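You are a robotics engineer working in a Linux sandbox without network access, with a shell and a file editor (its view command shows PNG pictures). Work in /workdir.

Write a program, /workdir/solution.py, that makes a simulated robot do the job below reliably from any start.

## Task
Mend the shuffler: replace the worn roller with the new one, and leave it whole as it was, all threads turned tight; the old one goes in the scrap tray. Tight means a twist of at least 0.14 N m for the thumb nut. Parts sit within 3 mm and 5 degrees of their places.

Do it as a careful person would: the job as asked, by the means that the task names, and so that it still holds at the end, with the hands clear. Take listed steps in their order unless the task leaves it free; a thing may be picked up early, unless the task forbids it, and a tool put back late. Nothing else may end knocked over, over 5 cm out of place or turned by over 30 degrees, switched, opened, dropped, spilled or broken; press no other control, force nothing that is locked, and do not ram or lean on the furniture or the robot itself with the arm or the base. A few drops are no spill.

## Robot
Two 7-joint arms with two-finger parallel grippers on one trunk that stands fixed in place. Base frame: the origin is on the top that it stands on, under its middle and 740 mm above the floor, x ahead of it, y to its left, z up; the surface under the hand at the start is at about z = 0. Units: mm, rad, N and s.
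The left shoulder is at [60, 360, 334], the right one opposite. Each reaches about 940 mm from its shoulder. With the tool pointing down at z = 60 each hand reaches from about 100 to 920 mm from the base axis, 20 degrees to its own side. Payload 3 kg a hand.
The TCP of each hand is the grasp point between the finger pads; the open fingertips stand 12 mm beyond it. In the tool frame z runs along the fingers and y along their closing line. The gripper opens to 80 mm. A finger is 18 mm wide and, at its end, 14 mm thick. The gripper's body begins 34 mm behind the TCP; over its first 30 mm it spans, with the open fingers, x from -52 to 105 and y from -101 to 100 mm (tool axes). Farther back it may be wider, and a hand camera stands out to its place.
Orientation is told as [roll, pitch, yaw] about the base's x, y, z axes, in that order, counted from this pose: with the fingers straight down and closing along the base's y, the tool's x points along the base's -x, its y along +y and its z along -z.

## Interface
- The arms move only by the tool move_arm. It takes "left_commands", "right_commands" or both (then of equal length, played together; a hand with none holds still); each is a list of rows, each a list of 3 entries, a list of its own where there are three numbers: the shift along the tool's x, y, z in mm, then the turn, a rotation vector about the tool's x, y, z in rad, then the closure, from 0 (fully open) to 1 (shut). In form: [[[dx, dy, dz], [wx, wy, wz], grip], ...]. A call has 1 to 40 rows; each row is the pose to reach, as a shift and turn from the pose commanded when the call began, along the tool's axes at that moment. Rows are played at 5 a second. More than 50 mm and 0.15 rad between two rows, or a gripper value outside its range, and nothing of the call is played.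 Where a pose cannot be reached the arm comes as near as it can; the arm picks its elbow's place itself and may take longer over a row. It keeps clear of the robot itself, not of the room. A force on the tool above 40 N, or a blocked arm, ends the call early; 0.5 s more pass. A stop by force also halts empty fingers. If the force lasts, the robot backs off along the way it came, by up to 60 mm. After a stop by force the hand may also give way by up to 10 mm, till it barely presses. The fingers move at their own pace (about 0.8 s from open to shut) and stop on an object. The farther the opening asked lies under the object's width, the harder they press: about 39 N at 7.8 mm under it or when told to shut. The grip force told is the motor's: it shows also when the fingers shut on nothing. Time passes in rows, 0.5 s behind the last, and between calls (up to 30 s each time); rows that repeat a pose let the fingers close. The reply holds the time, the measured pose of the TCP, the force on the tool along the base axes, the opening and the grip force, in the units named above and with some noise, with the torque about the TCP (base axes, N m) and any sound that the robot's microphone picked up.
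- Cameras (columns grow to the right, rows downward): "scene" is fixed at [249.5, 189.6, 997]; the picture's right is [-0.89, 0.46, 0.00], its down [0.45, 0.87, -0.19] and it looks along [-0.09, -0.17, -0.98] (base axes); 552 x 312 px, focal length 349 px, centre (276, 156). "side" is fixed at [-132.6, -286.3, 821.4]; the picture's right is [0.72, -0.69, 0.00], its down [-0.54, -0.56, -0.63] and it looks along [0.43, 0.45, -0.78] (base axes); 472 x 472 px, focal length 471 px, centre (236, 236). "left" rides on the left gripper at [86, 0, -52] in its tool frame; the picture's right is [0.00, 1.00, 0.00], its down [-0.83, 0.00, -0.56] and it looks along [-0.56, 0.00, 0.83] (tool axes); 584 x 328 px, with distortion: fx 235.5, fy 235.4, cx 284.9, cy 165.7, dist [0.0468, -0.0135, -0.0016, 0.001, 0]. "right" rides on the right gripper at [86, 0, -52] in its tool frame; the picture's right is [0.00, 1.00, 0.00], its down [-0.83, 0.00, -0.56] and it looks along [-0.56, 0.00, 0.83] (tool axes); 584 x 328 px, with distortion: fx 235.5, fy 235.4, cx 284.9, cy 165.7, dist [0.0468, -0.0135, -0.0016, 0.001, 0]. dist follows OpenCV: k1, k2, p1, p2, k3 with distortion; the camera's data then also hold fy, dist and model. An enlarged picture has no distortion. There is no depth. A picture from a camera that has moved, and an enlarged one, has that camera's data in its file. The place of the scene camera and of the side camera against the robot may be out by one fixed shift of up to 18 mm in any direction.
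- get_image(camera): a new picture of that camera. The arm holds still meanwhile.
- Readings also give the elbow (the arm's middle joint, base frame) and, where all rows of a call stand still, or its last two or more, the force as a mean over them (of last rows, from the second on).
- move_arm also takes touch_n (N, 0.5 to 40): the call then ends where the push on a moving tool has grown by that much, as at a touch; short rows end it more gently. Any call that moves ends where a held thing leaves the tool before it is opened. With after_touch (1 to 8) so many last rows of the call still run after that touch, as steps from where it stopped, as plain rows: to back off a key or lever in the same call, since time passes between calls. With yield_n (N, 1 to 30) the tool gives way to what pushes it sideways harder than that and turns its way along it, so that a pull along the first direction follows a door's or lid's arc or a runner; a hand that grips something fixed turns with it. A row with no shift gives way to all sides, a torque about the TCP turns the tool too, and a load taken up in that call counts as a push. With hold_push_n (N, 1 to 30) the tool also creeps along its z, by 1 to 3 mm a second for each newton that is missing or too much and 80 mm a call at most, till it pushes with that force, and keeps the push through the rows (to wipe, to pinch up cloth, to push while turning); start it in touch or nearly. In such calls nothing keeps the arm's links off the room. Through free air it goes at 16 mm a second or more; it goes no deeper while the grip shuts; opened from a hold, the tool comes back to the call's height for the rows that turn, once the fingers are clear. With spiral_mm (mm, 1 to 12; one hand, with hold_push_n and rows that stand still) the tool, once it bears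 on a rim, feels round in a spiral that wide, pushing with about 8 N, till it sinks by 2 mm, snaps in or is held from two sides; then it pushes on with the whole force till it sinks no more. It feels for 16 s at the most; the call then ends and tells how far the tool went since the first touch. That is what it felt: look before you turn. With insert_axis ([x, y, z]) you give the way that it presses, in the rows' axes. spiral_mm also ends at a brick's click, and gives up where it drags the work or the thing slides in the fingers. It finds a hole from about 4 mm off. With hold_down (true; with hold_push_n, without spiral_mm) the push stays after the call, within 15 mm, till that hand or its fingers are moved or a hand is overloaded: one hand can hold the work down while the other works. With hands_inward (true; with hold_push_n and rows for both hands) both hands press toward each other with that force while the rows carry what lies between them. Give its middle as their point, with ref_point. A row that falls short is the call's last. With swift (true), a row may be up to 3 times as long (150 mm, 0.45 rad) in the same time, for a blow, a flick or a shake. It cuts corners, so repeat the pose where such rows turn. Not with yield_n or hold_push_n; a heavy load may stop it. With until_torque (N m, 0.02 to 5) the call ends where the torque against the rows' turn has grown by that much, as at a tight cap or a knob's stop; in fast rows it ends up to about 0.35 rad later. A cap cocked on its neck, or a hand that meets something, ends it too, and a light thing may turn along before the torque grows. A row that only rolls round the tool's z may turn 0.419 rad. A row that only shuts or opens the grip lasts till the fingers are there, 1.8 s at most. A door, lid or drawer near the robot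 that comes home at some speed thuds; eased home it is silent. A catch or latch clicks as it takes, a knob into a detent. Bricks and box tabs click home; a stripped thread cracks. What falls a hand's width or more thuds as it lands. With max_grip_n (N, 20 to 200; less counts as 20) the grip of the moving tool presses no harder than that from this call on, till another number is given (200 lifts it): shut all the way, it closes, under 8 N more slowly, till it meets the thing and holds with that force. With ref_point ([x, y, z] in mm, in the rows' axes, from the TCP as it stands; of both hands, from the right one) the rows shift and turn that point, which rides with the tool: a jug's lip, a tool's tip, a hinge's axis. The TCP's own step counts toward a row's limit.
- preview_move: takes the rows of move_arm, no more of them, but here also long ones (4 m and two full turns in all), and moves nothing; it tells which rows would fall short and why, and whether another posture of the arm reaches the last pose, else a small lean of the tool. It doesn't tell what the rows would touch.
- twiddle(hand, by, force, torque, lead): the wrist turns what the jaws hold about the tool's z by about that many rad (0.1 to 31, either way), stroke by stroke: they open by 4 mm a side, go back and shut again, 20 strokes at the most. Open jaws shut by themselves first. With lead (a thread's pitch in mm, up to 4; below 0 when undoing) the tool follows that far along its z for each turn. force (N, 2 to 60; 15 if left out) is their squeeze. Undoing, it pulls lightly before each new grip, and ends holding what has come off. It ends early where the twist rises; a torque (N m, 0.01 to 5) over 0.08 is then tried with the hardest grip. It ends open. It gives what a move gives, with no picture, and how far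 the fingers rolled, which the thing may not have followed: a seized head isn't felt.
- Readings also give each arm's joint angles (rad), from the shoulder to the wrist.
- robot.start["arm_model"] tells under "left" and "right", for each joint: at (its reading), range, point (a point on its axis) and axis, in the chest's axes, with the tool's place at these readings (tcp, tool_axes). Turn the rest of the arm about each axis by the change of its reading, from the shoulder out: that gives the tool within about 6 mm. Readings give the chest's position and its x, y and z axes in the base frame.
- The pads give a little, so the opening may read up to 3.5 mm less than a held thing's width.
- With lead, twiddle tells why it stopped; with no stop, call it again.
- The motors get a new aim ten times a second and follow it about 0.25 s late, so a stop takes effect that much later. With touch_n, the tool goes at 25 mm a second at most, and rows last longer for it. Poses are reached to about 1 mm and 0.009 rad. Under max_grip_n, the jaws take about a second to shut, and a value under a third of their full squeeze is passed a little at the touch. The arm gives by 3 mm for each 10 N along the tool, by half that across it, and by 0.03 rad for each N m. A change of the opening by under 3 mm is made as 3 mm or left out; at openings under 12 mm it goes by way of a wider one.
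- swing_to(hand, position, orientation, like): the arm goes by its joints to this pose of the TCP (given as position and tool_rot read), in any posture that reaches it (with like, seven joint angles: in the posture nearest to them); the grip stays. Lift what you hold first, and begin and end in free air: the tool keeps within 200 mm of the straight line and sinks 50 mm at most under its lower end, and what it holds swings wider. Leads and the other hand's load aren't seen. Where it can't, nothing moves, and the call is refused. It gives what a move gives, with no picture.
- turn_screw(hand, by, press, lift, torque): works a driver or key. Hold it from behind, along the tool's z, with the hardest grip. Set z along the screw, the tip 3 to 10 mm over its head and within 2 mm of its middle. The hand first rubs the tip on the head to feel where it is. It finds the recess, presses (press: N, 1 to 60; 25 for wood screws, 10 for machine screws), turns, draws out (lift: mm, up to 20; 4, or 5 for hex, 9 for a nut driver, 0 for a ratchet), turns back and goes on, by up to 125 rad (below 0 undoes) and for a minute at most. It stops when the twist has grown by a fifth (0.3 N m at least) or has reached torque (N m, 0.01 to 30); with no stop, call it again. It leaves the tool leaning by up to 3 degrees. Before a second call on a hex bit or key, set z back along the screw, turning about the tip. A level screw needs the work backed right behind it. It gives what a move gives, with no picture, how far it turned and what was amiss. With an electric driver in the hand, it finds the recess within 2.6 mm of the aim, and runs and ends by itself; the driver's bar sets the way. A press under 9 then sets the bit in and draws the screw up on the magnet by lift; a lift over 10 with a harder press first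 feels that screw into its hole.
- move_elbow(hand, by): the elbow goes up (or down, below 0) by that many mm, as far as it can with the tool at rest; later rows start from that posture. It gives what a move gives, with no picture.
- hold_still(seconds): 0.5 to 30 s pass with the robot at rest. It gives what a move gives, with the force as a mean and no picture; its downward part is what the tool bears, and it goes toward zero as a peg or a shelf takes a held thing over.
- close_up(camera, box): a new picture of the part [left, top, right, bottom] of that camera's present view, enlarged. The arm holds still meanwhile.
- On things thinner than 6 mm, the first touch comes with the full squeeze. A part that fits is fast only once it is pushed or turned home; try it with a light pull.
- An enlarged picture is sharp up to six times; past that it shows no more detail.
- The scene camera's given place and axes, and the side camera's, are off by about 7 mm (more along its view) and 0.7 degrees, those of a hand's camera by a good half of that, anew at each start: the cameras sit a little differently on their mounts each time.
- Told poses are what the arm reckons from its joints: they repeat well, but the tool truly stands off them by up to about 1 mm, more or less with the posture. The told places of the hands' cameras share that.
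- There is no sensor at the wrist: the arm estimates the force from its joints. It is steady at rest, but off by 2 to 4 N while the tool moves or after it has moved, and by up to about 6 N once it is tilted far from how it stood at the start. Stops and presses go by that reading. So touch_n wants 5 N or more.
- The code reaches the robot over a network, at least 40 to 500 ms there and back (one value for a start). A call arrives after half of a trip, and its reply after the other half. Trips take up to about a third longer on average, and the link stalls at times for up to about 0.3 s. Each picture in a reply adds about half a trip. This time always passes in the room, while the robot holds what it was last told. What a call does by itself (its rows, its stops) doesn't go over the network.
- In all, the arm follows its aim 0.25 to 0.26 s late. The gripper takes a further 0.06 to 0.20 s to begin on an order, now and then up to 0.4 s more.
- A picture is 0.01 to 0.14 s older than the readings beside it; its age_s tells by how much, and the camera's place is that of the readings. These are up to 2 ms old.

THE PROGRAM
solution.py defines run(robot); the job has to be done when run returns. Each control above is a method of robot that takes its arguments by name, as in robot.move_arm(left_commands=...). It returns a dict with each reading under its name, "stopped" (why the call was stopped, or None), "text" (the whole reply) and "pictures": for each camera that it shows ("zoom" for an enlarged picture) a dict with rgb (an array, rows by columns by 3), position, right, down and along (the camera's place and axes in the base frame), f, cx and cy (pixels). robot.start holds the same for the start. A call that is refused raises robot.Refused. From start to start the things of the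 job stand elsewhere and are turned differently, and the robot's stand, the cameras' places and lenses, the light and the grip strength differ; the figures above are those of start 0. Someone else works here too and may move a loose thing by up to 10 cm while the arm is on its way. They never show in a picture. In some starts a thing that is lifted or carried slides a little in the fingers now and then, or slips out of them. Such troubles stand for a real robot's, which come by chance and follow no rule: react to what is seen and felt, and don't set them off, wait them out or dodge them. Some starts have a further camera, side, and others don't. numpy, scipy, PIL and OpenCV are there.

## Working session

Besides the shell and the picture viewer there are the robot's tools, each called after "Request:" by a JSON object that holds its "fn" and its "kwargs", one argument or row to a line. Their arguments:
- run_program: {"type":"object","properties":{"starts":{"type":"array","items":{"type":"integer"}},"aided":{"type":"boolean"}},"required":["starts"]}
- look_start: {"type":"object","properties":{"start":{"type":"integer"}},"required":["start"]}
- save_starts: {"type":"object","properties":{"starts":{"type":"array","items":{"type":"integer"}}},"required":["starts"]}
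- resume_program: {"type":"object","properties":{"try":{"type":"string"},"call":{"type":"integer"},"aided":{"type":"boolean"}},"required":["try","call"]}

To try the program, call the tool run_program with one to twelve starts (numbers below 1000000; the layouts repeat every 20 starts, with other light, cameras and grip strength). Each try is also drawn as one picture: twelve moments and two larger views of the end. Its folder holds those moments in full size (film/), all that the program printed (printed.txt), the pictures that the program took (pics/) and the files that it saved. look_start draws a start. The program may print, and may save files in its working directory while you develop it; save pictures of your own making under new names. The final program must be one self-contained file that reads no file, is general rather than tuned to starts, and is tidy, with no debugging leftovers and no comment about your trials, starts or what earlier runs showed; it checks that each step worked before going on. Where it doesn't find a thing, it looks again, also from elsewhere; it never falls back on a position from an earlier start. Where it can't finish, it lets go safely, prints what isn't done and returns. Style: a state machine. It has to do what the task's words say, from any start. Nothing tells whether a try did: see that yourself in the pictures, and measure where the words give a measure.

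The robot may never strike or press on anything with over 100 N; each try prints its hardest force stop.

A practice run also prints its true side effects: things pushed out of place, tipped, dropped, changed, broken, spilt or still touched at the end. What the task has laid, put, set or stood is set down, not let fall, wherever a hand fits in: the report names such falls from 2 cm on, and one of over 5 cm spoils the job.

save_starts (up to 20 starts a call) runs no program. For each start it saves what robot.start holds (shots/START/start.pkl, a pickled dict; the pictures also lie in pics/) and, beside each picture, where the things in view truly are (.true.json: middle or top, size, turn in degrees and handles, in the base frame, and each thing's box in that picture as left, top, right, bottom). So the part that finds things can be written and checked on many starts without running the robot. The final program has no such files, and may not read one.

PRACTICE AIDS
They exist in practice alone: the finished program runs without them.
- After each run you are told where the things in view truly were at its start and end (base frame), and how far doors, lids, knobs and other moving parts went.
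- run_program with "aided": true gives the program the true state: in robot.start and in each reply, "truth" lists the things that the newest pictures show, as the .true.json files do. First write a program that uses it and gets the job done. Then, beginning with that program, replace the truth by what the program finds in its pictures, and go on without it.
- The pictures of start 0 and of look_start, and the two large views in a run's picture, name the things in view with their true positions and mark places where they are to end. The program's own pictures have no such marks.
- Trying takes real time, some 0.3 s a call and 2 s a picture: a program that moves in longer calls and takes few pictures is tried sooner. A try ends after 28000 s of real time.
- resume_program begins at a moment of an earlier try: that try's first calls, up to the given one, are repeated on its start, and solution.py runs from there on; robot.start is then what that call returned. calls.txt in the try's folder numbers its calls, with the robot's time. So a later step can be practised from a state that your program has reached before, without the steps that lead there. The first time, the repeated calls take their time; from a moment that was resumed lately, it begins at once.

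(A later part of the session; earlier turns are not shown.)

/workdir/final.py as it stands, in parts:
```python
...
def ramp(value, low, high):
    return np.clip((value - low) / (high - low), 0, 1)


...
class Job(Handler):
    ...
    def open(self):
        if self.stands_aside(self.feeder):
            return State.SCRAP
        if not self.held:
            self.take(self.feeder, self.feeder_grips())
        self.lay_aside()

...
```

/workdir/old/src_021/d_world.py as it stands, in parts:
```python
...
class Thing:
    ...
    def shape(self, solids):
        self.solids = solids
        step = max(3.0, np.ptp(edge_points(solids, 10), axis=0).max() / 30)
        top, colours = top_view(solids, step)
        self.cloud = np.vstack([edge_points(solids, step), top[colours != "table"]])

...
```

Request:
{"fn": "run_program", "kwargs": {
  "starts": [1000,1001,1002,1003,1004,1005,1006,1007,1008,1009]
}}

```text
start 1000: the program ran to its end; ended at 1265 s after 432 calls; force stops 0; side effects: none; picture: runs/044_start1000/film.png
truly, at the start (base frame, mm): card shuffler middle [313.0, 132.0, 46.0], turned -84.0 degrees; card feeder middle [308.0, 178.0, 90.0], turned -84.0 degrees; feed roller middle [305.0, 203.0, 69.0], turned -84.0 degrees; new roller middle [296.0, 302.0, 19.0], turned -112.0 degrees; thumb nut middle [250.0, 172.0, 91.0], turned -84.0 degrees; thumb nut middle [365.0, 185.0, 91.0], turned -84.0 degrees; worn roller middle [310.0, 153.0, 69.0], turned -84.0 degrees; scrap tray top [205.0, -150.0, 4.0], turned -90.0 degrees; leaflet middle [560.0, 22.0, 133.0], turned -90.0 degrees; roller rest middle [296.0, 302.0, 11.0], turned -112.0 degrees
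truly, at the end (base frame, mm): card shuffler middle [310.0, 130.0, 46.0], turned -82.0 degrees; card feeder middle [304.0, 175.0, 90.0], turned -82.0 degrees; feed roller middle [300.0, 200.0, 69.0], turned -82.0 degrees; new roller middle [307.0, 152.0, 69.0], turned -82.0 degrees; thumb nut middle [246.0, 168.0, 91.0], turned -51.0 degrees; thumb nut middle [361.0, 184.0, 91.0], turned 117.0 degrees; worn roller middle [202.0, -133.0, 15.0], turned 124.0 degrees; scrap tray top [205.0, -150.0, 4.0], turned -90.0 degrees; leaflet middle [560.0, 22.0, 133.0], turned -90.0 degrees; scrap tray middle [205.0, -150.0, 13.0], turned -90.0 degrees
The shuffler is mended.

start 1001: the program ran to its end; ended at 1433 s after 443 calls; force stops 0; side effects: none; picture: runs/044_start1001/film.png
truly, at the start (base frame, mm): card shuffler middle [174.0, 101.0, 46.0], turned -91.0 degrees; card feeder middle [175.0, 147.0, 90.0], turned -91.0 degrees; feed roller middle [175.0, 172.0, 69.0], turned -91.0 degrees; new roller middle [265.0, 297.0, 19.0], turned -82.0 degrees; thumb nut middle [117.0, 149.0, 91.0], turned -91.0 degrees; thumb nut middle [233.0, 147.0, 91.0], turned -91.0 degrees; worn roller middle [174.0, 122.0, 69.0], turned -91.0 degrees; scrap tray top [205.0, -200.0, 4.0], turned -90.0 degrees; leaflet middle [493.0, 184.0, 133.0], turned -76.0 degrees; roller rest middle [265.0, 298.0, 11.0], turned -82.0 degrees; scrap tray middle [205.0, -200.0, 13.0], turned -90.0 degrees
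truly, at the end (base frame, mm): card shuffler middle [173.0, 98.0, 46.0], turned -91.0 degrees; card feeder middle [175.0, 144.0, 90.0], turned -92.0 degrees; feed roller middle [175.0, 170.0, 69.0], turned -91.0 degrees; new roller middle [174.0, 121.0, 69.0], turned -91.0 degrees; thumb nut middle [116.0, 147.0, 91.0], turned 123.0 degrees; thumb nut middle [232.0, 144.0, 91.0], turned 0.0 degrees; worn roller middle [201.0, -187.0, 15.0], turned -39.0 degrees; scrap tray top [205.0, -200.0, 4.0], turned -90.0 degrees; leaflet middle [493.0, 184.0, 133.0], turned -76.0 degrees; scrap tray middle [205.0, -200.0, 13.0], turned -90.0 degrees
The shuffler is mended.

start 1002: the program ran to its end; ended at 1440 s after 480 calls; force stops 0; side effects: none; picture: runs/044_start1002/film.png
truly, at the start (base frame, mm): card shuffler middle [389.0, 54.0, 46.0], turned -114.0 degrees; card feeder middle [408.0, 96.0, 90.0], turned -114.0 degrees; feed roller middle [418.0, 119.0, 69.0], turned -114.0 degrees; new roller middle [391.0, 243.0, 19.0], turned -103.0 degrees; thumb nut middle [355.0, 121.0, 91.0], turned -114.0 degrees; thumb nut middle [461.0, 73.0, 91.0], turned -114.0 degrees; worn roller middle [398.0, 73.0, 69.0], turned -114.0 degrees; scrap tray top [305.0, -200.0, 4.0], turned -90.0 degrees; roller rest middle [391.0, 244.0, 11.0], turned -103.0 degrees; leaflet middle [660.0, -31.0, 133.0], turned -90.0 degrees; scrap tray middle [305.0, -200.0, 13.0], turned -90.0 degrees
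truly, at the end (base frame, mm): card shuffler middle [384.0, 51.0, 46.0], turned -114.0 degrees; card feeder middle [403.0, 92.0, 90.0], turned -114.0 degrees; feed roller middle [413.0, 116.0, 69.0], turned -114.0 degrees; new roller middle [393.0, 71.0, 69.0], turned -114.0 degrees; thumb nut middle [350.0, 117.0, 91.0], turned -108.0 degrees; thumb nut middle [456.0, 70.0, 91.0], turned -79.0 degrees; worn roller middle [306.0, -181.0, 15.0], turned 124.0 degrees; scrap tray top [305.0, -199.0, 4.0], turned -90.0 degrees; scrap tray middle [305.0, -199.0, 13.0], turned -90.0 degrees
While screwing the thumb nuts tight: the thumb nut is not seen in its place.
The shuffler is mended.

start 1003: the program ran to its end; ended at 1209 s after 455 calls; force stops 0; side effects: none; picture: runs/044_start1003/film.png
truly, at the start (base frame, mm): card shuffler middle [228.0, 97.0, 46.0], turned -141.0 degrees; card feeder middle [264.0, 126.0, 90.0], turned -141.0 degrees; feed roller middle [283.0, 142.0, 69.0], turned -141.0 degrees; new roller middle [216.0, 288.0, 19.0], turned -70.0 degrees; thumb nut middle [228.0, 172.0, 91.0], turned -141.0 degrees; thumb nut middle [301.0, 82.0, 91.0], turned -141.0 degrees; worn roller middle [244.0, 111.0, 69.0], turned -141.0 degrees; scrap tray top [255.0, -200.0, 4.0], turned -90.0 degrees; leaflet middle [598.0, 137.0, 133.0], turned -92.0 degrees; scrap tray middle [255.0, -200.0, 13.0], turned -90.0 degrees
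truly, at the end (base frame, mm): card shuffler middle [226.0, 94.0, 46.0], turned -142.0 degrees; card feeder middle [262.0, 122.0, 90.0], turned -142.0 degrees; feed roller middle [282.0, 139.0, 69.0], turned -142.0 degrees; new roller middle [244.0, 108.0, 69.0], turned -142.0 degrees; thumb nut middle [227.0, 169.0, 91.0], turned -125.0 degrees; thumb nut middle [299.0, 78.0, 91.0], turned 86.0 degrees; worn roller middle [253.0, -184.0, 15.0], turned -49.0 degrees; scrap tray top [255.0, -200.0, 4.0], turned -90.0 degrees; scrap tray middle [255.0, -200.0, 13.0], turned -90.0 degrees
The shuffler is mended.

start 1004: the program ran to its end; ended at 1401 s after 530 calls; force stops 0; side effects: none; picture: runs/044_start1004/film.png
truly, at the start (base frame, mm): card shuffler middle [296.0, 141.0, 46.0], turned -113.0 degrees; card feeder middle [313.0, 183.0, 90.0], turned -113.0 degrees; feed roller middle [323.0, 207.0, 69.0], turned -113.0 degrees; new roller middle [196.0, 326.0, 19.0], turned -65.0 degrees; thumb nut middle [260.0, 207.0, 91.0], turned -113.0 degrees; thumb nut middle [367.0, 162.0, 91.0], turned -113.0 degrees; worn roller middle [304.0, 161.0, 69.0], turned -113.0 degrees; scrap tray top [305.0, -100.0, 4.0], turned -90.0 degrees; leaflet middle [598.0, 173.0, 133.0], turned -99.0 degrees
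truly, at the end (base frame, mm): card shuffler middle [294.0, 140.0, 46.0], turned -112.0 degrees; card feeder middle [312.0, 182.0, 90.0], turned -112.0 degrees; feed roller middle [321.0, 206.0, 69.0], turned -112.0 degrees; new roller middle [303.0, 160.0, 69.0], turned -112.0 degrees; thumb nut middle [258.0, 205.0, 91.0], turned 69.0 degrees; thumb nut middle [366.0, 162.0, 91.0], turned -51.0 degrees; worn roller middle [305.0, -99.0, 15.0], turned -110.0 degrees; scrap tray top [305.0, -100.0, 4.0], turned -90.0 degrees; scrap tray middle [305.0, -100.0, 13.0], turned -90.0 degrees
The shuffler is mended.

start 1005: the program ran to its end; ended at 1371 s after 479 calls; force stops 0; side effects: none; picture: runs/044_start1005/film.png
truly, at the start (base frame, mm): card shuffler middle [268.0, 117.0, 46.0], turned -116.0 degrees; card feeder middle [288.0, 159.0, 90.0], turned -116.0 degrees; feed roller middle [300.0, 182.0, 69.0], turned -116.0 degrees; new roller middle [361.0, 333.0, 19.0], turned -57.0 degrees; thumb nut middle [237.0, 185.0, 91.0], turned -116.0 degrees; thumb nut middle [341.0, 134.0, 91.0], turned -116.0 degrees; worn roller middle [278.0, 137.0, 69.0], turned -116.0 degrees; scrap tray top [305.0, -150.0, 4.0], turned -90.0 degrees; leaflet middle [544.0, -20.0, 133.0], turned -84.0 degrees; roller rest middle [361.0, 334.0, 11.0], turned -57.0 degrees
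truly, at the end (base frame, mm): card shuffler middle [268.0, 116.0, 46.0], turned -117.0 degrees; card feeder middle [289.0, 157.0, 90.0], turned -117.0 degrees; feed roller middle [300.0, 180.0, 69.0], turned -117.0 degrees; new roller middle [277.0, 136.0, 69.0], turned -117.0 degrees; thumb nut middle [237.0, 184.0, 91.0], turned -104.0 degrees; thumb nut middle [341.0, 132.0, 91.0], turned -67.0 degrees; worn roller middle [305.0, -149.0, 15.0], turned -117.0 degrees; scrap tray top [305.0, -150.0, 4.0], turned -90.0 degrees; leaflet middle [544.0, -20.0, 133.0], turned -84.0 degrees; scrap tray middle [305.0, -150.0, 13.0], turned -90.0 degrees
While screwing the thumb nuts tight: the thumb nut is not seen in its place.
The shuffler is mended.

start 1006: the program ran to its end; ended at 1603 s after 602 calls; force stops 0; side effects: none; picture: runs/044_start1006/film.png
truly, at the start (base frame, mm): card shuffler middle [236.0, 104.0, 46.0], turned -94.0 degrees; card feeder middle [239.0, 150.0, 90.0], turned -94.0 degrees; feed roller middle [241.0, 175.0, 69.0], turned -94.0 degrees; new roller middle [253.0, 306.0, 19.0], turned -73.0 degrees; thumb nut middle [181.0, 155.0, 91.0], turned -94.0 degrees; thumb nut middle [297.0, 146.0, 91.0], turned -94.0 degrees; worn roller middle [237.0, 125.0, 69.0], turned -94.0 degrees; scrap tray top [205.0, -200.0, 4.0], turned -90.0 degrees; leaflet middle [479.0, 87.0, 133.0], turned -94.0 degrees; roller rest middle [253.0, 306.0, 11.0], turned -73.0 degrees
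truly, at the end (base frame, mm): card shuffler middle [234.0, 101.0, 46.0], turned -93.0 degrees; card feeder middle [238.0, 147.0, 90.0], turned -94.0 degrees; feed roller middle [238.0, 173.0, 69.0], turned -93.0 degrees; new roller middle [236.0, 124.0, 69.0], turned -93.0 degrees; thumb nut middle [179.0, 152.0, 91.0], turned -32.0 degrees; thumb nut middle [295.0, 145.0, 91.0], turned 117.0 degrees; worn roller middle [201.0, -186.0, 15.0], turned -40.0 degrees; scrap tray top [205.0, -200.0, 4.0], turned -90.0 degrees; leaflet middle [479.0, 87.0, 133.0], turned -94.0 degrees; scrap tray middle [205.0, -200.0, 13.0], turned -90.0 degrees
While taking off the thumb nuts: the thumb nut slipped out of the fingers.
While taking off the thumb nuts: the thumb nut has turned in the fingers.
While taking off the thumb nuts: the thumb nut slipped out of the fingers.
The shuffler is mended.

start 1007: the program ran to its end; ended at 1378 s after 525 calls; force stops 0; side effects: none; picture: runs/044_start1007/film.png
truly, at the start (base frame, mm): card shuffler middle [293.0, 104.0, 46.0], turned -68.0 degrees; card feeder middle [275.0, 147.0, 90.0], turned -68.0 degrees; feed roller middle [266.0, 171.0, 69.0], turned -68.0 degrees; new roller middle [107.0, 204.0, 19.0], turned -78.0 degrees; thumb nut middle [221.0, 126.0, 91.0], turned -68.0 degrees; thumb nut middle [329.0, 169.0, 91.0], turned -68.0 degrees; worn roller middle [285.0, 124.0, 69.0], turned -68.0 degrees; scrap tray top [255.0, -150.0, 4.0], turned -90.0 degrees; leaflet middle [516.0, 84.0, 133.0], turned -89.0 degrees; scrap tray middle [255.0, -150.0, 13.0], turned -90.0 degrees
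truly, at the end (base frame, mm): card shuffler middle [290.0, 101.0, 46.0], turned -67.0 degrees; card feeder middle [273.0, 144.0, 90.0], turned -67.0 degrees; feed roller middle [262.0, 167.0, 69.0], turned -67.0 degrees; new roller middle [282.0, 122.0, 69.0], turned 113.0 degrees; thumb nut middle [219.0, 121.0, 91.0], turned -21.0 degrees; thumb nut middle [325.0, 167.0, 91.0], turned -48.0 degrees; worn roller middle [254.0, -134.0, 15.0], turned 93.0 degrees; scrap tray top [256.0, -150.0, 4.0], turned -90.0 degrees; leaflet middle [516.0, 84.0, 133.0], turned -89.0 degrees; scrap tray middle [256.0, -150.0, 13.0], turned -90.0 degrees
While fitting the new roller: the new roller has to be taken another way.
While putting the card feeder back: the card feeder is not where it was.
The shuffler is mended.

start 1008: the program ran to its end; ended at 1282 s after 430 calls; force stops 0; side effects: none; picture: runs/044_start1008/film.png
truly, at the start (base frame, mm): card shuffler middle [172.0, 52.0, 46.0], turned -80.0 degrees; card feeder middle [164.0, 97.0, 90.0], turned -80.0 degrees; feed roller middle [160.0, 122.0, 69.0], turned -80.0 degrees; new roller middle [354.0, 311.0, 19.0], turned -125.0 degrees; thumb nut middle [107.0, 88.0, 91.0], turned -80.0 degrees; thumb nut middle [221.0, 108.0, 91.0], turned -80.0 degrees; worn roller middle [169.0, 73.0, 69.0], turned -80.0 degrees; scrap tray top [392.0, 46.0, 4.0], turned -45.0 degrees; leaflet middle [616.0, 146.0, 133.0], turned -95.0 degrees; scrap tray middle [392.0, 46.0, 13.0], turned -45.0 degrees; roller rest middle [354.0, 312.0, 11.0], turned -125.0 degrees
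truly, at the end (base frame, mm): card shuffler middle [170.0, 46.0, 46.0], turned -78.0 degrees; card feeder middle [161.0, 91.0, 90.0], turned -78.0 degrees; feed roller middle [154.0, 116.0, 69.0], turned -78.0 degrees; new roller middle [165.0, 68.0, 69.0], turned -78.0 degrees; thumb nut middle [103.0, 79.0, 91.0], turned 15.0 degrees; thumb nut middle [216.0, 104.0, 91.0], turned 180.0 degrees; worn roller middle [391.0, 47.0, 15.0], turned -84.0 degrees; scrap tray top [393.0, 47.0, 4.0], turned -45.0 degrees; scrap tray middle [393.0, 47.0, 13.0], turned -45.0 degrees
The shuffler is mended.

start 1009: the program ran to its end; ended at 1422 s after 479 calls; force stops 0; side effects: none; picture: runs/044_start1009/film.png
truly, at the start (base frame, mm): card shuffler middle [388.0, 4.0, 46.0], turned -121.0 degrees; card feeder middle [412.0, 44.0, 90.0], turned -121.0 degrees; feed roller middle [425.0, 65.0, 69.0], turned -121.0 degrees; new roller middle [312.0, 256.0, 19.0], turned -83.0 degrees; thumb nut middle [363.0, 75.0, 91.0], turned -121.0 degrees; thumb nut middle [462.0, 14.0, 91.0], turned -121.0 degrees; worn roller middle [399.0, 23.0, 69.0], turned -121.0 degrees; scrap tray top [305.0, -250.0, 4.0], turned -90.0 degrees; leaflet middle [638.0, 34.0, 133.0], turned -96.0 degrees; roller rest middle [312.0, 257.0, 11.0], turned -83.0 degrees; scrap tray middle [305.0, -250.0, 13.0], turned -90.0 degrees
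truly, at the end (base frame, mm): card shuffler middle [385.0, 3.0, 46.0], turned -121.0 degrees; card feeder middle [409.0, 42.0, 90.0], turned -121.0 degrees; feed roller middle [422.0, 64.0, 69.0], turned -121.0 degrees; new roller middle [396.0, 22.0, 69.0], turned -120.0 degrees; thumb nut middle [359.0, 73.0, 91.0], turned -31.0 degrees; thumb nut middle [459.0, 14.0, 91.0], turned -83.0 degrees; worn roller middle [303.0, -232.0, 15.0], turned 116.0 degrees; scrap tray top [305.0, -250.0, 4.0], turned -90.0 degrees; scrap tray middle [305.0, -250.0, 13.0], turned -90.0 degrees; leaflet middle [638.0, 34.0, 133.0], turned -96.0 degrees
While screwing the thumb nuts tight: the thumb nut is not seen in its place.
The shuffler is mended.
```

```bash
cd /workdir && cmp final.py solution.py && echo same && for s in 1000 1001 1002 1003 1004 1005 1006 1007 1008 1009; do echo "== $s"; cat runs/044_start$s/printed.txt | head -20; done; head -c 1500 runs/044_start1000/calls.txt; echo; grep -n twiddle runs/044_start1000/calls.txt | cut -c1-260
```

```text
same
== 1000
The shuffler is mended.
== 1001
The shuffler is mended.
== 1002
While screwing the thumb nuts tight: the thumb nut is not seen in its place.
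The shuffler is mended.
== 1003
The shuffler is mended.
== 1004
The shuffler is mended.
== 1005
While screwing the thumb nuts tight: the thumb nut is not seen in its place.
The shuffler is mended.
== 1006
While taking off the thumb nuts: the thumb nut slipped out of the fingers.
While taking off the thumb nuts: the thumb nut has turned in the fingers.
While taking off the thumb nuts: the thumb nut slipped out of the fingers.
The shuffler is mended.
== 1007
While fitting the new roller: the new roller has to be taken another way.
While putting the card feeder back: the card feeder is not where it was.
The shuffler is mended.
== 1008
The shuffler is mended.
== 1009
While screwing the thumb nuts tight: the thumb nut is not seen in its place.
The shuffler is mended.
1 5.4 s move_arm
2 7.3 s move_arm
3 7.5 s preview_move
4 11.3 s move_arm
5 12.5 s hold_still
6 12.7 s close_up
7 13.9 s hold_still
8 14.1 s close_up
9 14.3 s preview_move
10 17.0 s move_arm
11 18.2 s hold_still
12 18.4 s close_up
13 19.1 s preview_move
14 22.8 s move_arm
15 24.0 s hold_still
16 24.2 s close_up
17 25.9 s preview_move
18 28.8 s move_arm
19 29.9 s hold_still
20 30.1 s close_up
21 30.5 s preview_move
22 35.2 s move_arm
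23 36.4 s hold_still
24 36.5 s close_up
25 37.0 s preview_move
26 42.1 s move_arm
27 46.6 s move_arm
28 47.8 s hold_still
29 48.0 s close_up
30 48.4 s preview_move
31 50.9 s move_arm
32 52.0 s hold_still
33 52.2 s close_up
34 53.9 s preview_move
35 55.4 s move_arm
36 56.5 s hold_still
37 56.7 s close_up
38 57.0 s preview_move
39 61.1 s move_arm
40 62.3 s hold_still
41 62.5 s close_up
42 64.3 s move_arm
43 64.5 s preview_move
44 67.4 s move_arm
45 68.6 s hold_still
46 68.7 s close_up
47 70.5 s move_arm
48 72.1 s move_arm
49 143.8 s twiddle
50 144.8 s move_arm
51 145.9 s move_arm
52 217.6 s twiddle
53 218.6 s move_arm
54 219.7 s move_arm
55 262.9 s twiddle
56 264.0 s move_arm
57 266.1 s move_arm
58 267.2 s hold_still
59 267.4 s close_up
60 269.4 s hold_still
61 269.5 s close_up
62 271.0 s move_elbow
63 271.3 s preview_move
64 276.5 s move_arm
65 277.7 s hold_still
66 277.9 s close_up
67 282.1 s move_arm
68 283.2 s move_arm
69 284.5 s move_arm
70 285.6 s move_arm
71 285.8 s preview_move
72 287.8 s move_arm
73 288.9 s hold_still
74 289.1 s close_up
75 
49:49 143.8 s twiddle
52:52 217.6 s twiddle
55:55 262.9 s twiddle
90:90 379.8 s twiddle
93:93 453.2 s twiddle
96:96 485.2 s twiddle
344:344 894.4 s twiddle
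347:347 957.5 s twiddle
350:350 994.2 s twiddle
351:351 1002.7 s twiddle
401:401 1126.4 s twiddle
404:404 1188.1 s twiddle
407:407 1224.3 s twiddle
408:408 1232.6 s twiddle
```

View /workdir/runs/044_start1006/film.png

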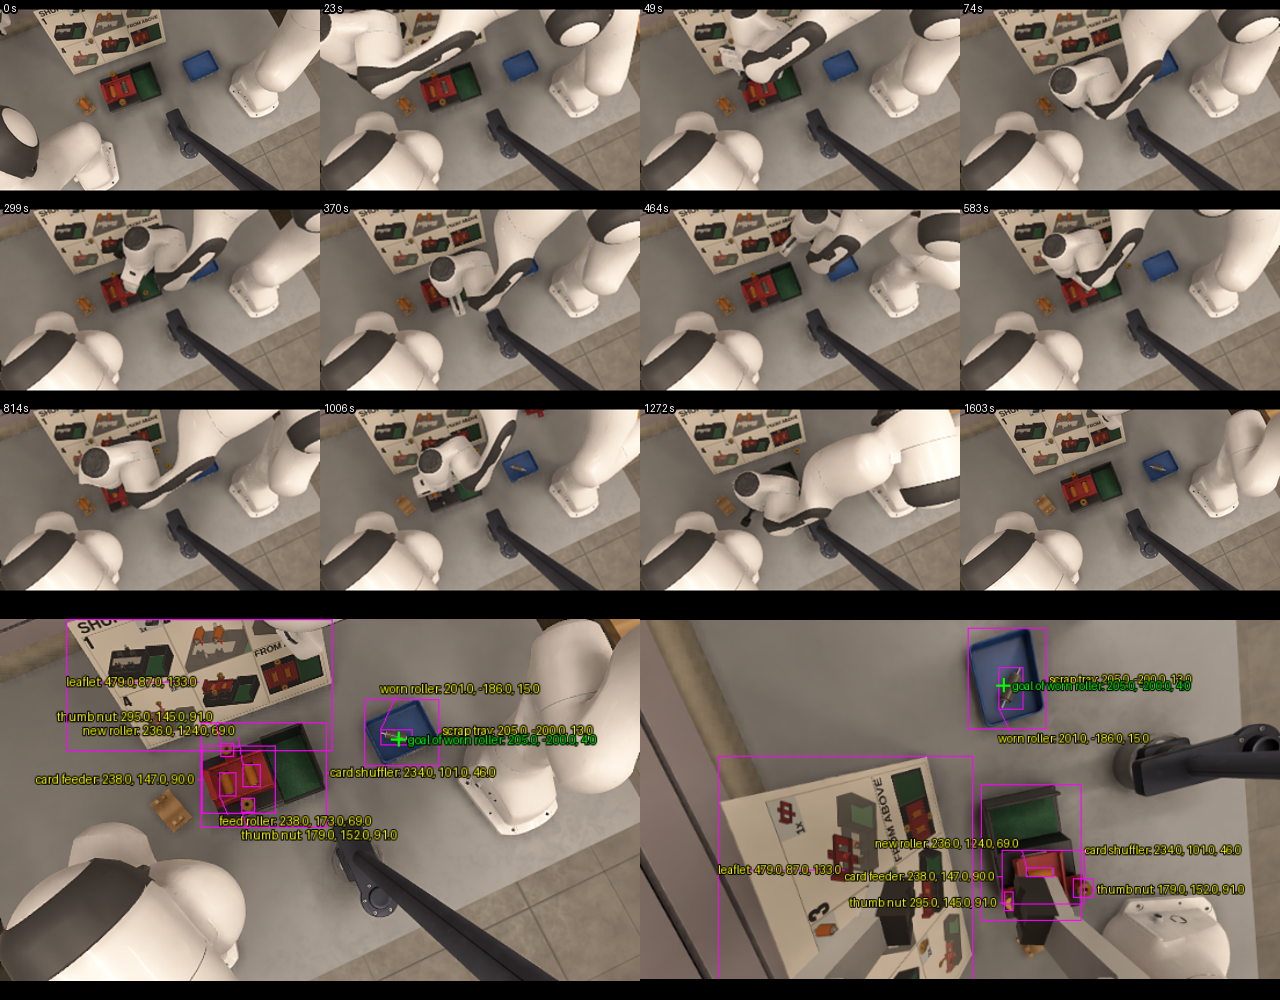

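```bash
cd /workdir && for s in 1002 1005 1009; do echo "== $s"; awk '/twiddle/{t=$1} {a[NR]=$0} END{}' runs/044_start$s/calls.txt; grep -n twiddle runs/044_start$s/calls.txt | cut -d: -f2 | tr '\n' ';'; echo; done; ls runs/044_start1002/pics | sed -n '1,12p'; ls runs/044_start1002/pics | wc -l; cat dev.py | head -120
```

```text
== 1002
49 149.9 s twiddle;52 226.1 s twiddle;55 271.6 s twiddle;90 388.6 s twiddle;93 464.4 s twiddle;96 510.5 s twiddle;338 951.8 s twiddle;341 1014.2 s twiddle;344 1051.5 s twiddle;345 1060.2 s twiddle;397 1149.2 s twiddle;398 1157.9 s twiddle;448 1291.1 s twiddle;451 1353.7 s twiddle;454 1390.2 s twiddle;455 1399.4 s twiddle;
== 1005
50 140.9 s twiddle;53 215.1 s twiddle;56 270.8 s twiddle;92 383.4 s twiddle;95 460.3 s twiddle;98 506.7 s twiddle;339 904.2 s twiddle;342 967.5 s twiddle;345 995.0 s twiddle;346 1009.5 s twiddle;398 1090.9 s twiddle;399 1107.4 s twiddle;448 1231.6 s twiddle;451 1294.1 s twiddle;454 1330.4 s twiddle;455 1338.9 s twiddle;
== 1009
49 143.6 s twiddle;52 218.1 s twiddle;55 264.1 s twiddle;92 373.1 s twiddle;95 448.6 s twiddle;98 494.6 s twiddle;338 884.4 s twiddle;341 947.6 s twiddle;344 974.6 s twiddle;345 990.2 s twiddle;397 1132.7 s twiddle;398 1148.8 s twiddle;447 1279.3 s twiddle;450 1342.3 s twiddle;453 1368.7 s twiddle;454 1383.9 s twiddle;
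000_left.json
000_left.png
000_right.json
000_right.png
000_scene.json
000_scene.png
000_side.json
000_side.png
008_zoom.json
008_zoom.png
010_zoom.json
010_zoom.png
196


# ================================================================ development only
import time as _time, pickle as _pickle, sys as _sys, traceback as _tb
np.set_printoptions(precision=2, suppress=True, linewidth=220)
_log = open('log.txt', 'w', buffering=1)
_state = dict(n=0, t=0, truth={})
def log(*a): print('%7.1f' % _state['t'], *a, file=_log)
def _show(T): return np.r_[T[:3, 3], np.degrees(Rotation.from_matrix(T[:3, :3]).as_euler('xyz'))].round(1)
class _Robot:
    def __init__(s, r): s._r = r; s.start = r.start; s.Refused = r.Refused; s.count = 0
    def __getattr__(s, name):
        f = getattr(s._r, name)
        def g(**kw):
            s.count += 1
            if name == 'move_arm' and _state.get('drop') is not None and 'right_commands' in kw:
                rows = kw['right_commands']; k = _state['drop']
                if k < len(rows):
                    _state['drop'] = None
                    rows = [[a, b, c if i < k else max(0, 1 - (_state['w'] + 9) / 80)] for i, (a, b, c) in enumerate(rows[:k + 3])]
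                    f(right_commands=rows + rows[-1:]); o = f(right_commands=[[[0, 0, 0], [0, 0, 0], 1]] * 2)
                    o['stopped'] = 'the held thing left the tool'; _state['t'] = o['t']
                    log('!! INJECTED DROP at', o['right_position'], 'row', k); return o
                _state['drop'] -= len(rows)
            o = f(**kw); _state['t'] = o.get('t', _state['t'])
            short = {k: (len(v) if k.endswith('commands') else v) for k, v in kw.items()}
            if name == 'preview_move':
                if 'fall short' in o['text']: log('   preview', o['text'][:170].replace('\n', ' '))
                return o
            if name == 'close_up':
                _state['raw'] = o['pictures']['zoom']
                if o.get('truth'):
                    now = ['%s %s %d/%s' % (t['name'], [int(v) for v in t.get('centre', t.get('top'))], t['yaw'], t.get('tilt')) for t in o['truth']]
                    fresh = [t for t in now if t not in _state['truth']]
                    for t in fresh: _state['truth'][t] = 1
                    if fresh: log('      truth', '; '.join(fresh))
                return o
            if name == 'twiddle' and not _state.get('tw'): _state['tw'] = log('keys', [k for k in o if not k.startswith(('left', 'right'))]) or 1
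            extra = ' | '.join(l for l in o['text'].split('chest axes')[-1].split('\n')[1:] if not l.startswith(('head pan', 'stops so far')))
            if name != 'hold_still' or extra:
                log('   #%d' % s.count, name, short, '->', o['right_position'], o['right_tool_rot'], 'F', o['right_ft_force'], 'w', o['right_grip_width'], o['right_gripper_force'], 'q56', [round(v, 1) for v in o['right_joint angles'][4:6]], ('>> ' + extra[:400]) if extra else '', ('STOP ' + o['stopped'][:60]) if o['stopped'] else '')
            return o
        return g
def _overlay(pic, solids, T, others):
    sc = 1.5
    im = cv2.resize((np.clip(pic.rgb, 0, 1) ** .8 * 255).astype('u1')[..., ::-1], None, fx=sc, fy=sc, interpolation=cv2.INTER_CUBIC).copy()
    P, N, w = edge_marks(pic, solids, T, others, 1.0, 1.5)
    if len(P):
        m = (apply(inverse(pic.camera) @ T, P) * N).sum(1)
        for a, ww, mm in zip(pic.project(apply(T, P))[0], w, m):
            c = (255, 0, 255) if ww < .3 else (0, 255, 0) if abs(mm) < .3 else (0, 255, 255) if abs(mm) < .7 else (255, 128, 0)
            cv2.circle(im, tuple(int(x) for x in np.round(((a + .5) * sc - .5) * 8)), 8, c, -1, cv2.LINE_AA, 3)
    return im
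_fit = fit
def fit(pictures, solids, guess, spread, others, reaches, mount=None):
    t0 = _time.process_time()
    T, share, m = _fit(pictures, solids, guess, spread, others, reaches, mount)
    _state['n'] += 1; n = _state['n']
    fr = _sys._getframe(1); who = None
    while fr and (fr.f_code.co_name in ('fit_thing', 'refit', '<genexpr>', 'best')): fr = fr.f_back
    who = fr.f_locals.get('thing'); who = who.name if who else '?'
    if fr.f_code.co_name == 'trial':
        _state.setdefault('tr', []).append('%.2f' % share); _state['hp'] = pictures[0]; _state['hs'] = (solids, guess, others)
        return T, share, m
    if fr.f_code.co_name == 'tumbled':
        _state.setdefault('tum', []).append('%.2f' % share); _state['pics'] = pictures
        return T, share, m
    log(' fit%03d' % n, who, fr.f_code.co_name, 'pics', len(pictures), 'share %.2f' % share, _show(T), 'd', (twist_of(inverse(guess) @ T) * [1, 1, 1, 57.3, 57.3, 57.3]).round(2), '' if m is None else 'mount %s' % (twist_of(m) * [1, 1, 1, 57.3, 57.3, 57.3]), '%.1fs' % (_time.process_time() - t0))
    if len(pictures) == 1 or mount is not None:
        cv2.imwrite('fit%03d.jpg' % n, _overlay(pictures[-1], solids, T, others), [cv2.IMWRITE_JPEG_QUALITY, 85])
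        if share < 0.55 or spread is IN_HAND:
            p = pictures[-1]
            _pickle.dump(dict(raw=p.raw, gains=p.gains, camera=p.camera, guess=guess, T=T, spread=spread, reaches=reaches,
                              solids=[(type(s).__name__, vars(s)) for s in solids],
                              others=[([(type(s).__name__, vars(s)) for s in so], U) for so, U in others]), open('fit%03d.pkl' % n, 'wb'))
    return T, share, m
_init = Picture.__init__
def _pinit(self, raw, gains, *a):
    _init(self, raw, gains, *a); self.raw, self.gains = raw, gains
Picture.__init__ = _pinit
_search = search
def search(pictures, solids, key, *a, **k):
    t0 = _time.process_time()
    T, score = _search(pictures, solids, key, *a, **k)
    log(' search', key, '%.2f' % score, None if T is None else _show(T), '%.1fs' % (_time.process_time() - t0))
    return T, score
def _wrap(name):
    f = getattr(Job, name)
    def g(self, *a, **k):
        log('==', name.upper(), *[x.name for x in a if isinstance(x, Thing)])
        try:
            r = f(self, *a, **k)
        except Exception as e:
            log('!!', name, repr(e)); raise
        if isinstance(r, Grip): log('   grip', _show(r.tool @ TOOL_DOWN), r.opening, twist_of(r.turn)[3:])
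        return r
    setattr(Job, name, g)
for _n in [s.name.lower() for s in State if s is not State.DONE] + ['reach_round', 'lay', 'seat', 'find', 'locate', 'drag']: _wrap(_n)
_feel = Handler.feel
def _feel2(self, goal, *a, **k):
    log('   feel from err', (self.arm.stance - goal).round(3)); r = _feel(self, goal, *a, **k); log('   feel end err', (self.arm.stance - goal).round(3)); return r
Handler.feel = _feel2
_locate = Job.locate
def _locate2(self, thing):
    _state['tum'] = []
    try: _locate(self, thing)
    finally:
        log('   located', thing.name, _show(thing.place), thing.level, 'centre', apply(thing.place, (thing.cloud.max(0) + thing.cloud.min(0)) / 2).round(1), 'tilt %d' % np.degrees(np.arccos(np.clip(thing.place[2, 2], -1, 1))), ' '.join(_state['tum']))
        for p in _state.pop('pics', []):
            _state['n'] += 1
            cv2.imwrite('fit%03d.jpg' % _state['n'], _overlay(p, thing.solids, thing.place, self.parts([thing])), [cv2.IMWRITE_JPEG_QUALITY, 85])
        log('   overlays up to', _state['n'])
Job.locate = _locate2
_ch = Handler.check_hold
def _ch2(self):
    _state['tr'] = []; t = self.held; before = t.local
    _ch(self); _state['n'] += 1; n = _state['n']
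    log(' hold%03d' % n, t.name, 'kept' if t.local is before else 'd %s' % (twist_of(t.local @ inverse(before)) * [1, 1, 1, 57.3, 57.3, 57.3]).round(1), 'centre', apply(t.place, (t.cloud.max(0) + t.cloud.min(0)) / 2).round(1), 'tilt %d' % np.degrees(np.arccos(np.clip(t.place[2, 2], -1, 1))), ' '.join(_state['tr'][:14]), len(_state['tr']))
    cv2.imwrite('fit%03d.jpg' % n, _overlay(_state['hp'], t.solids, t.place, self.parts()), [cv2.IMWRITE_JPEG_QUALITY, 85])
Handler.check_hold = _ch2
```

```bash
cd /workdir && python3 - <<'EOF'
import cv2, numpy as np, glob, re
rows=[]
for s,after in ((1002,345),(1005,346),(1009,345)):
    fs=sorted(glob.glob(f'runs/044_start{s}/pics/*_zoom.png'))
    calls=[l.split() for l in open(f'runs/044_start{s}/calls.txt')]
    # pictures are numbered in their own way: count close_ups up to this call
    k=sum(1 for c in calls if c[-1]=='close_up' and int(c[0])<=after)
    print(s,len(fs),sum(c[-1]=='close_up' for c in calls),k,[f.split('/')[-1] for f in fs[k:k+4]])
    ims=[]
    for f in fs[k:k+3]:
        im=cv2.imread(f); h,w=im.shape[:2]; sc=min(520/w,380/h); im=cv2.resize(im,None,fx=sc,fy=sc,interpolation=cv2.INTER_AREA)
        o=np.zeros((380,520,3),'u1'); o[:im.shape[0],:im.shape[1]]=im; ims.append(o)
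    rows.append(np.hstack(ims))
cv2.imwrite('v/a.png',np.vstack(rows))
EOF
```

```text
1002 94 94 68 ['385_zoom.png', '391_zoom.png', '395_zoom.png', '399_zoom.png']
1005 94 94 68 ['384_zoom.png', '390_zoom.png', '394_zoom.png', '398_zoom.png']
1009 94 94 68 ['381_zoom.png', '387_zoom.png', '391_zoom.png', '395_zoom.png']
```

View /workdir/v/a.png

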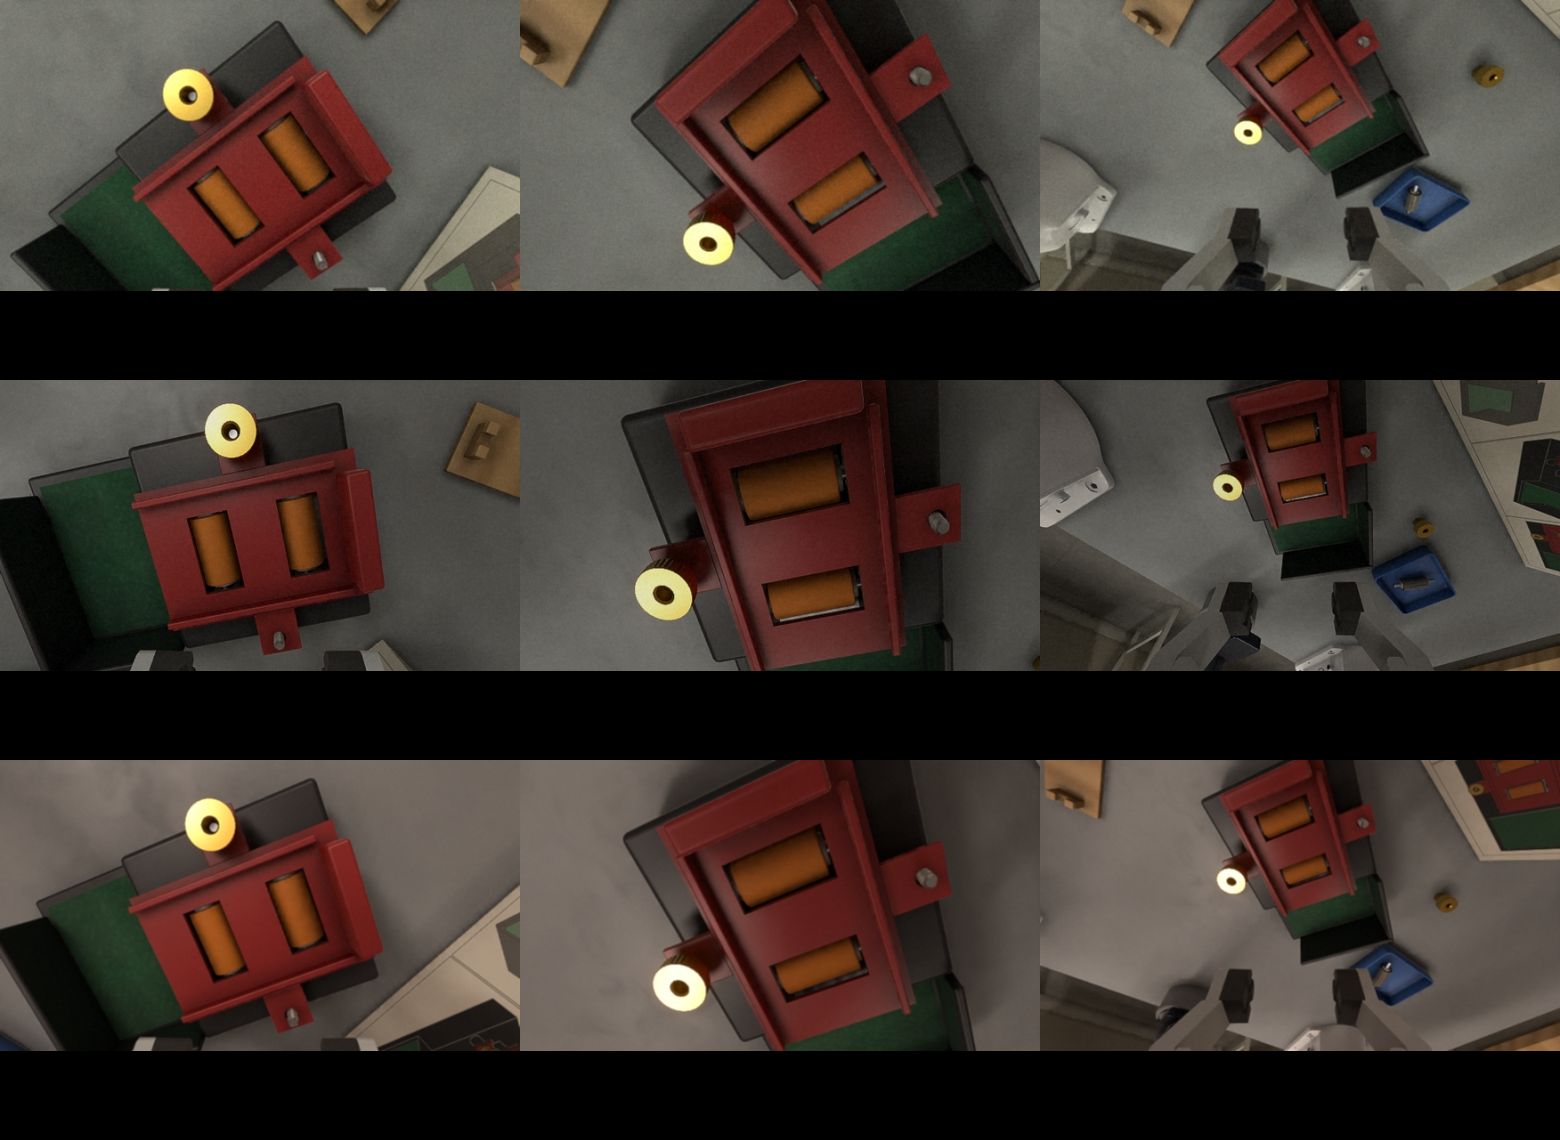

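```bash
cd /workdir && cat > t50.py <<'EOF'
import cv2, numpy as np, glob
crops=[]
tot=0;hit=0
for run in sorted(glob.glob('runs/044_start*'))+sorted(glob.glob('runs/043_start*')):
    n=0
    for f in sorted(glob.glob(run+'/pics/*_zoom.png')):
        im=cv2.imread(f); tot+=1
        m=(np.minimum(im[...,2],im[...,1])>=235).astype('u1')
        m=cv2.morphologyEx(m,cv2.MORPH_OPEN,np.ones((5,5)))
        k,lab,st,ce=cv2.connectedComponentsWithStats(m)
        for i in range(1,k):
            if st[i,4]<150: continue
            med=np.median(im[lab==i],axis=0)[::-1]
            x,y,w,h=st[i,:4]; r=int(max(w,h)*0.8)+10; cx,cy=x+w//2,y+h//2
            c=cv2.copyMakeBorder(im,r,r,r,r,cv2.BORDER_CONSTANT)[cy:cy+2*r,cx:cx+2*r]
            c=cv2.resize(c,(110,110),interpolation=cv2.INTER_AREA)
            cv2.putText(c,'%d %d %d'%tuple(med),(1,10),0,0.38,(255,255,0),1)
            cv2.putText(c,run.split('start')[1]+'/'+f.split('/')[-1][:3],(1,106),0,0.38,(255,255,0),1)
            n+=1
            if n<=7: crops.append(c)
    print(run,n)
print(tot,len(crops))
crops=crops[:126]
while len(crops)%14: crops.append(np.zeros((110,110,3),'u1'))
cv2.imwrite('v/a.png',np.vstack([np.hstack(crops[i:i+14]) for i in range(0,len(crops),14)]))
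EOF
python3 t50.py
```

```text
runs/044_start1000 7
runs/044_start1001 2
runs/044_start1002 11
runs/044_start1003 0
runs/044_start1004 11
runs/044_start1005 2
runs/044_start1006 22
runs/044_start1007 9
runs/044_start1008 11
runs/044_start1009 14
runs/043_start40 10
runs/043_start41 9
runs/043_start44 8
runs/043_start45 4
runs/043_start48 13
runs/043_start50 11
runs/043_start51 9
runs/043_start52 12
runs/043_start53 9
runs/043_start57 9
runs/043_start58 2
runs/043_start59 18
2046 129
```

View /workdir/v/a.png

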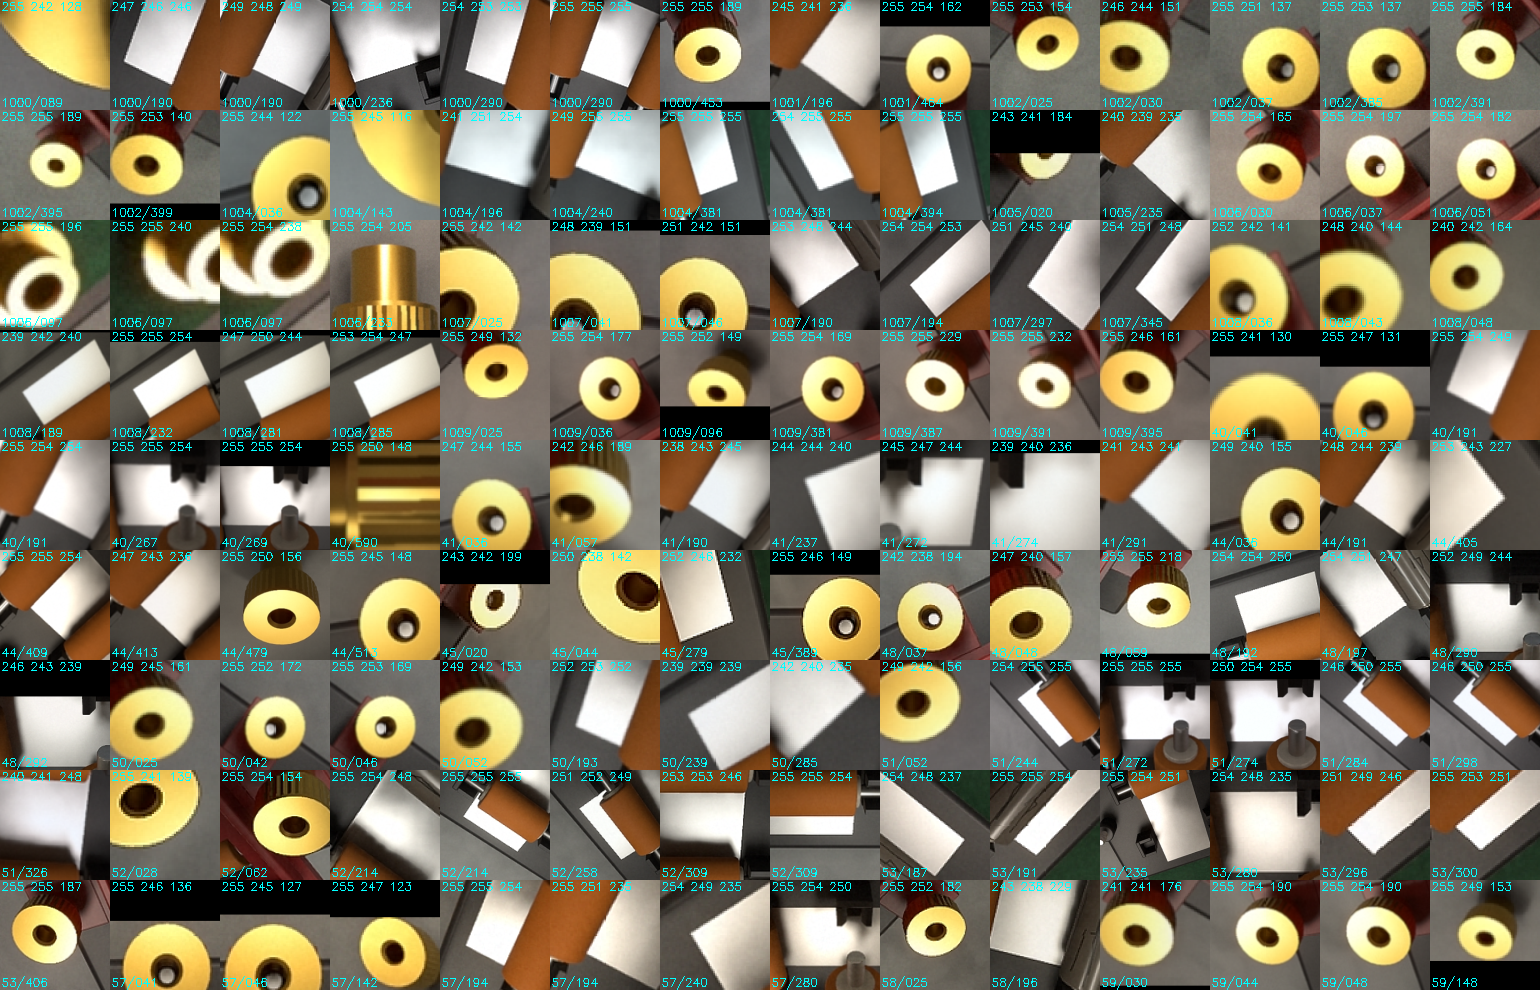

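```bash
cd /workdir && cat > t51.py <<'EOF'
import cv2, numpy as np, glob, sys
from final import ramp
def glare(raw):
    r,g,b=np.moveaxis(cv2.GaussianBlur((raw/255).astype(np.float32),(0,0),0.8),2,0)
    return ramp(np.minimum(r,g),0.78,0.86)*ramp(g-b,0.07,0.12)
crops=[];tot=0
for run in sorted(glob.glob('runs/044_start*'))+sorted(glob.glob('runs/043_start*'))+sorted(glob.glob('runs/033_start*')):
    for f in sorted(glob.glob(run+'/pics/*_zoom.png'))+glob.glob(run+'/pics/000_s*.png'):
        im=cv2.imread(f); tot+=1
        G=glare(im[...,::-1])
        m=cv2.morphologyEx((G>0.3).astype('u1'),cv2.MORPH_OPEN,np.ones((3,3)))
        k,lab,st,ce=cv2.connectedComponentsWithStats(m)
        for i in range(1,k):
            if st[i,4]<40: continue
            med=np.median(im[lab==i],axis=0)[::-1]
            if med[1]-med[2]>55: continue      # plainly yellow: look only at the doubtful ones
            x,y,w,h=st[i,:4]; r=int(max(w,h)*0.8)+20; cx,cy=x+w//2,y+h//2
            c=cv2.copyMakeBorder(im,r,r,r,r,cv2.BORDER_CONSTANT)[cy:cy+2*r,cx:cx+2*r]
            c=cv2.resize(c,(110,110),interpolation=cv2.INTER_AREA)
            cv2.putText(c,'%d %d %d'%tuple(med),(1,10),0,0.38,(255,255,0),1)
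            cv2.putText(c,run.split('start')[1]+'/'+f.split('/')[-1][:3]+' %.1f'%G[lab==i].mean(),(1,106),0,0.36,(255,255,0),1)
            crops.append(c)
print(tot,len(crops))
crops=crops[::len(crops)//98+1]
while len(crops)%14: crops.append(np.zeros((110,110,3),'u1'))
cv2.imwrite('v/a.png',np.vstack([np.hstack(crops[i:i+14]) for i in range(0,len(crops),14)]))
EOF
python3 t51.py
```

```text
3276 41
```

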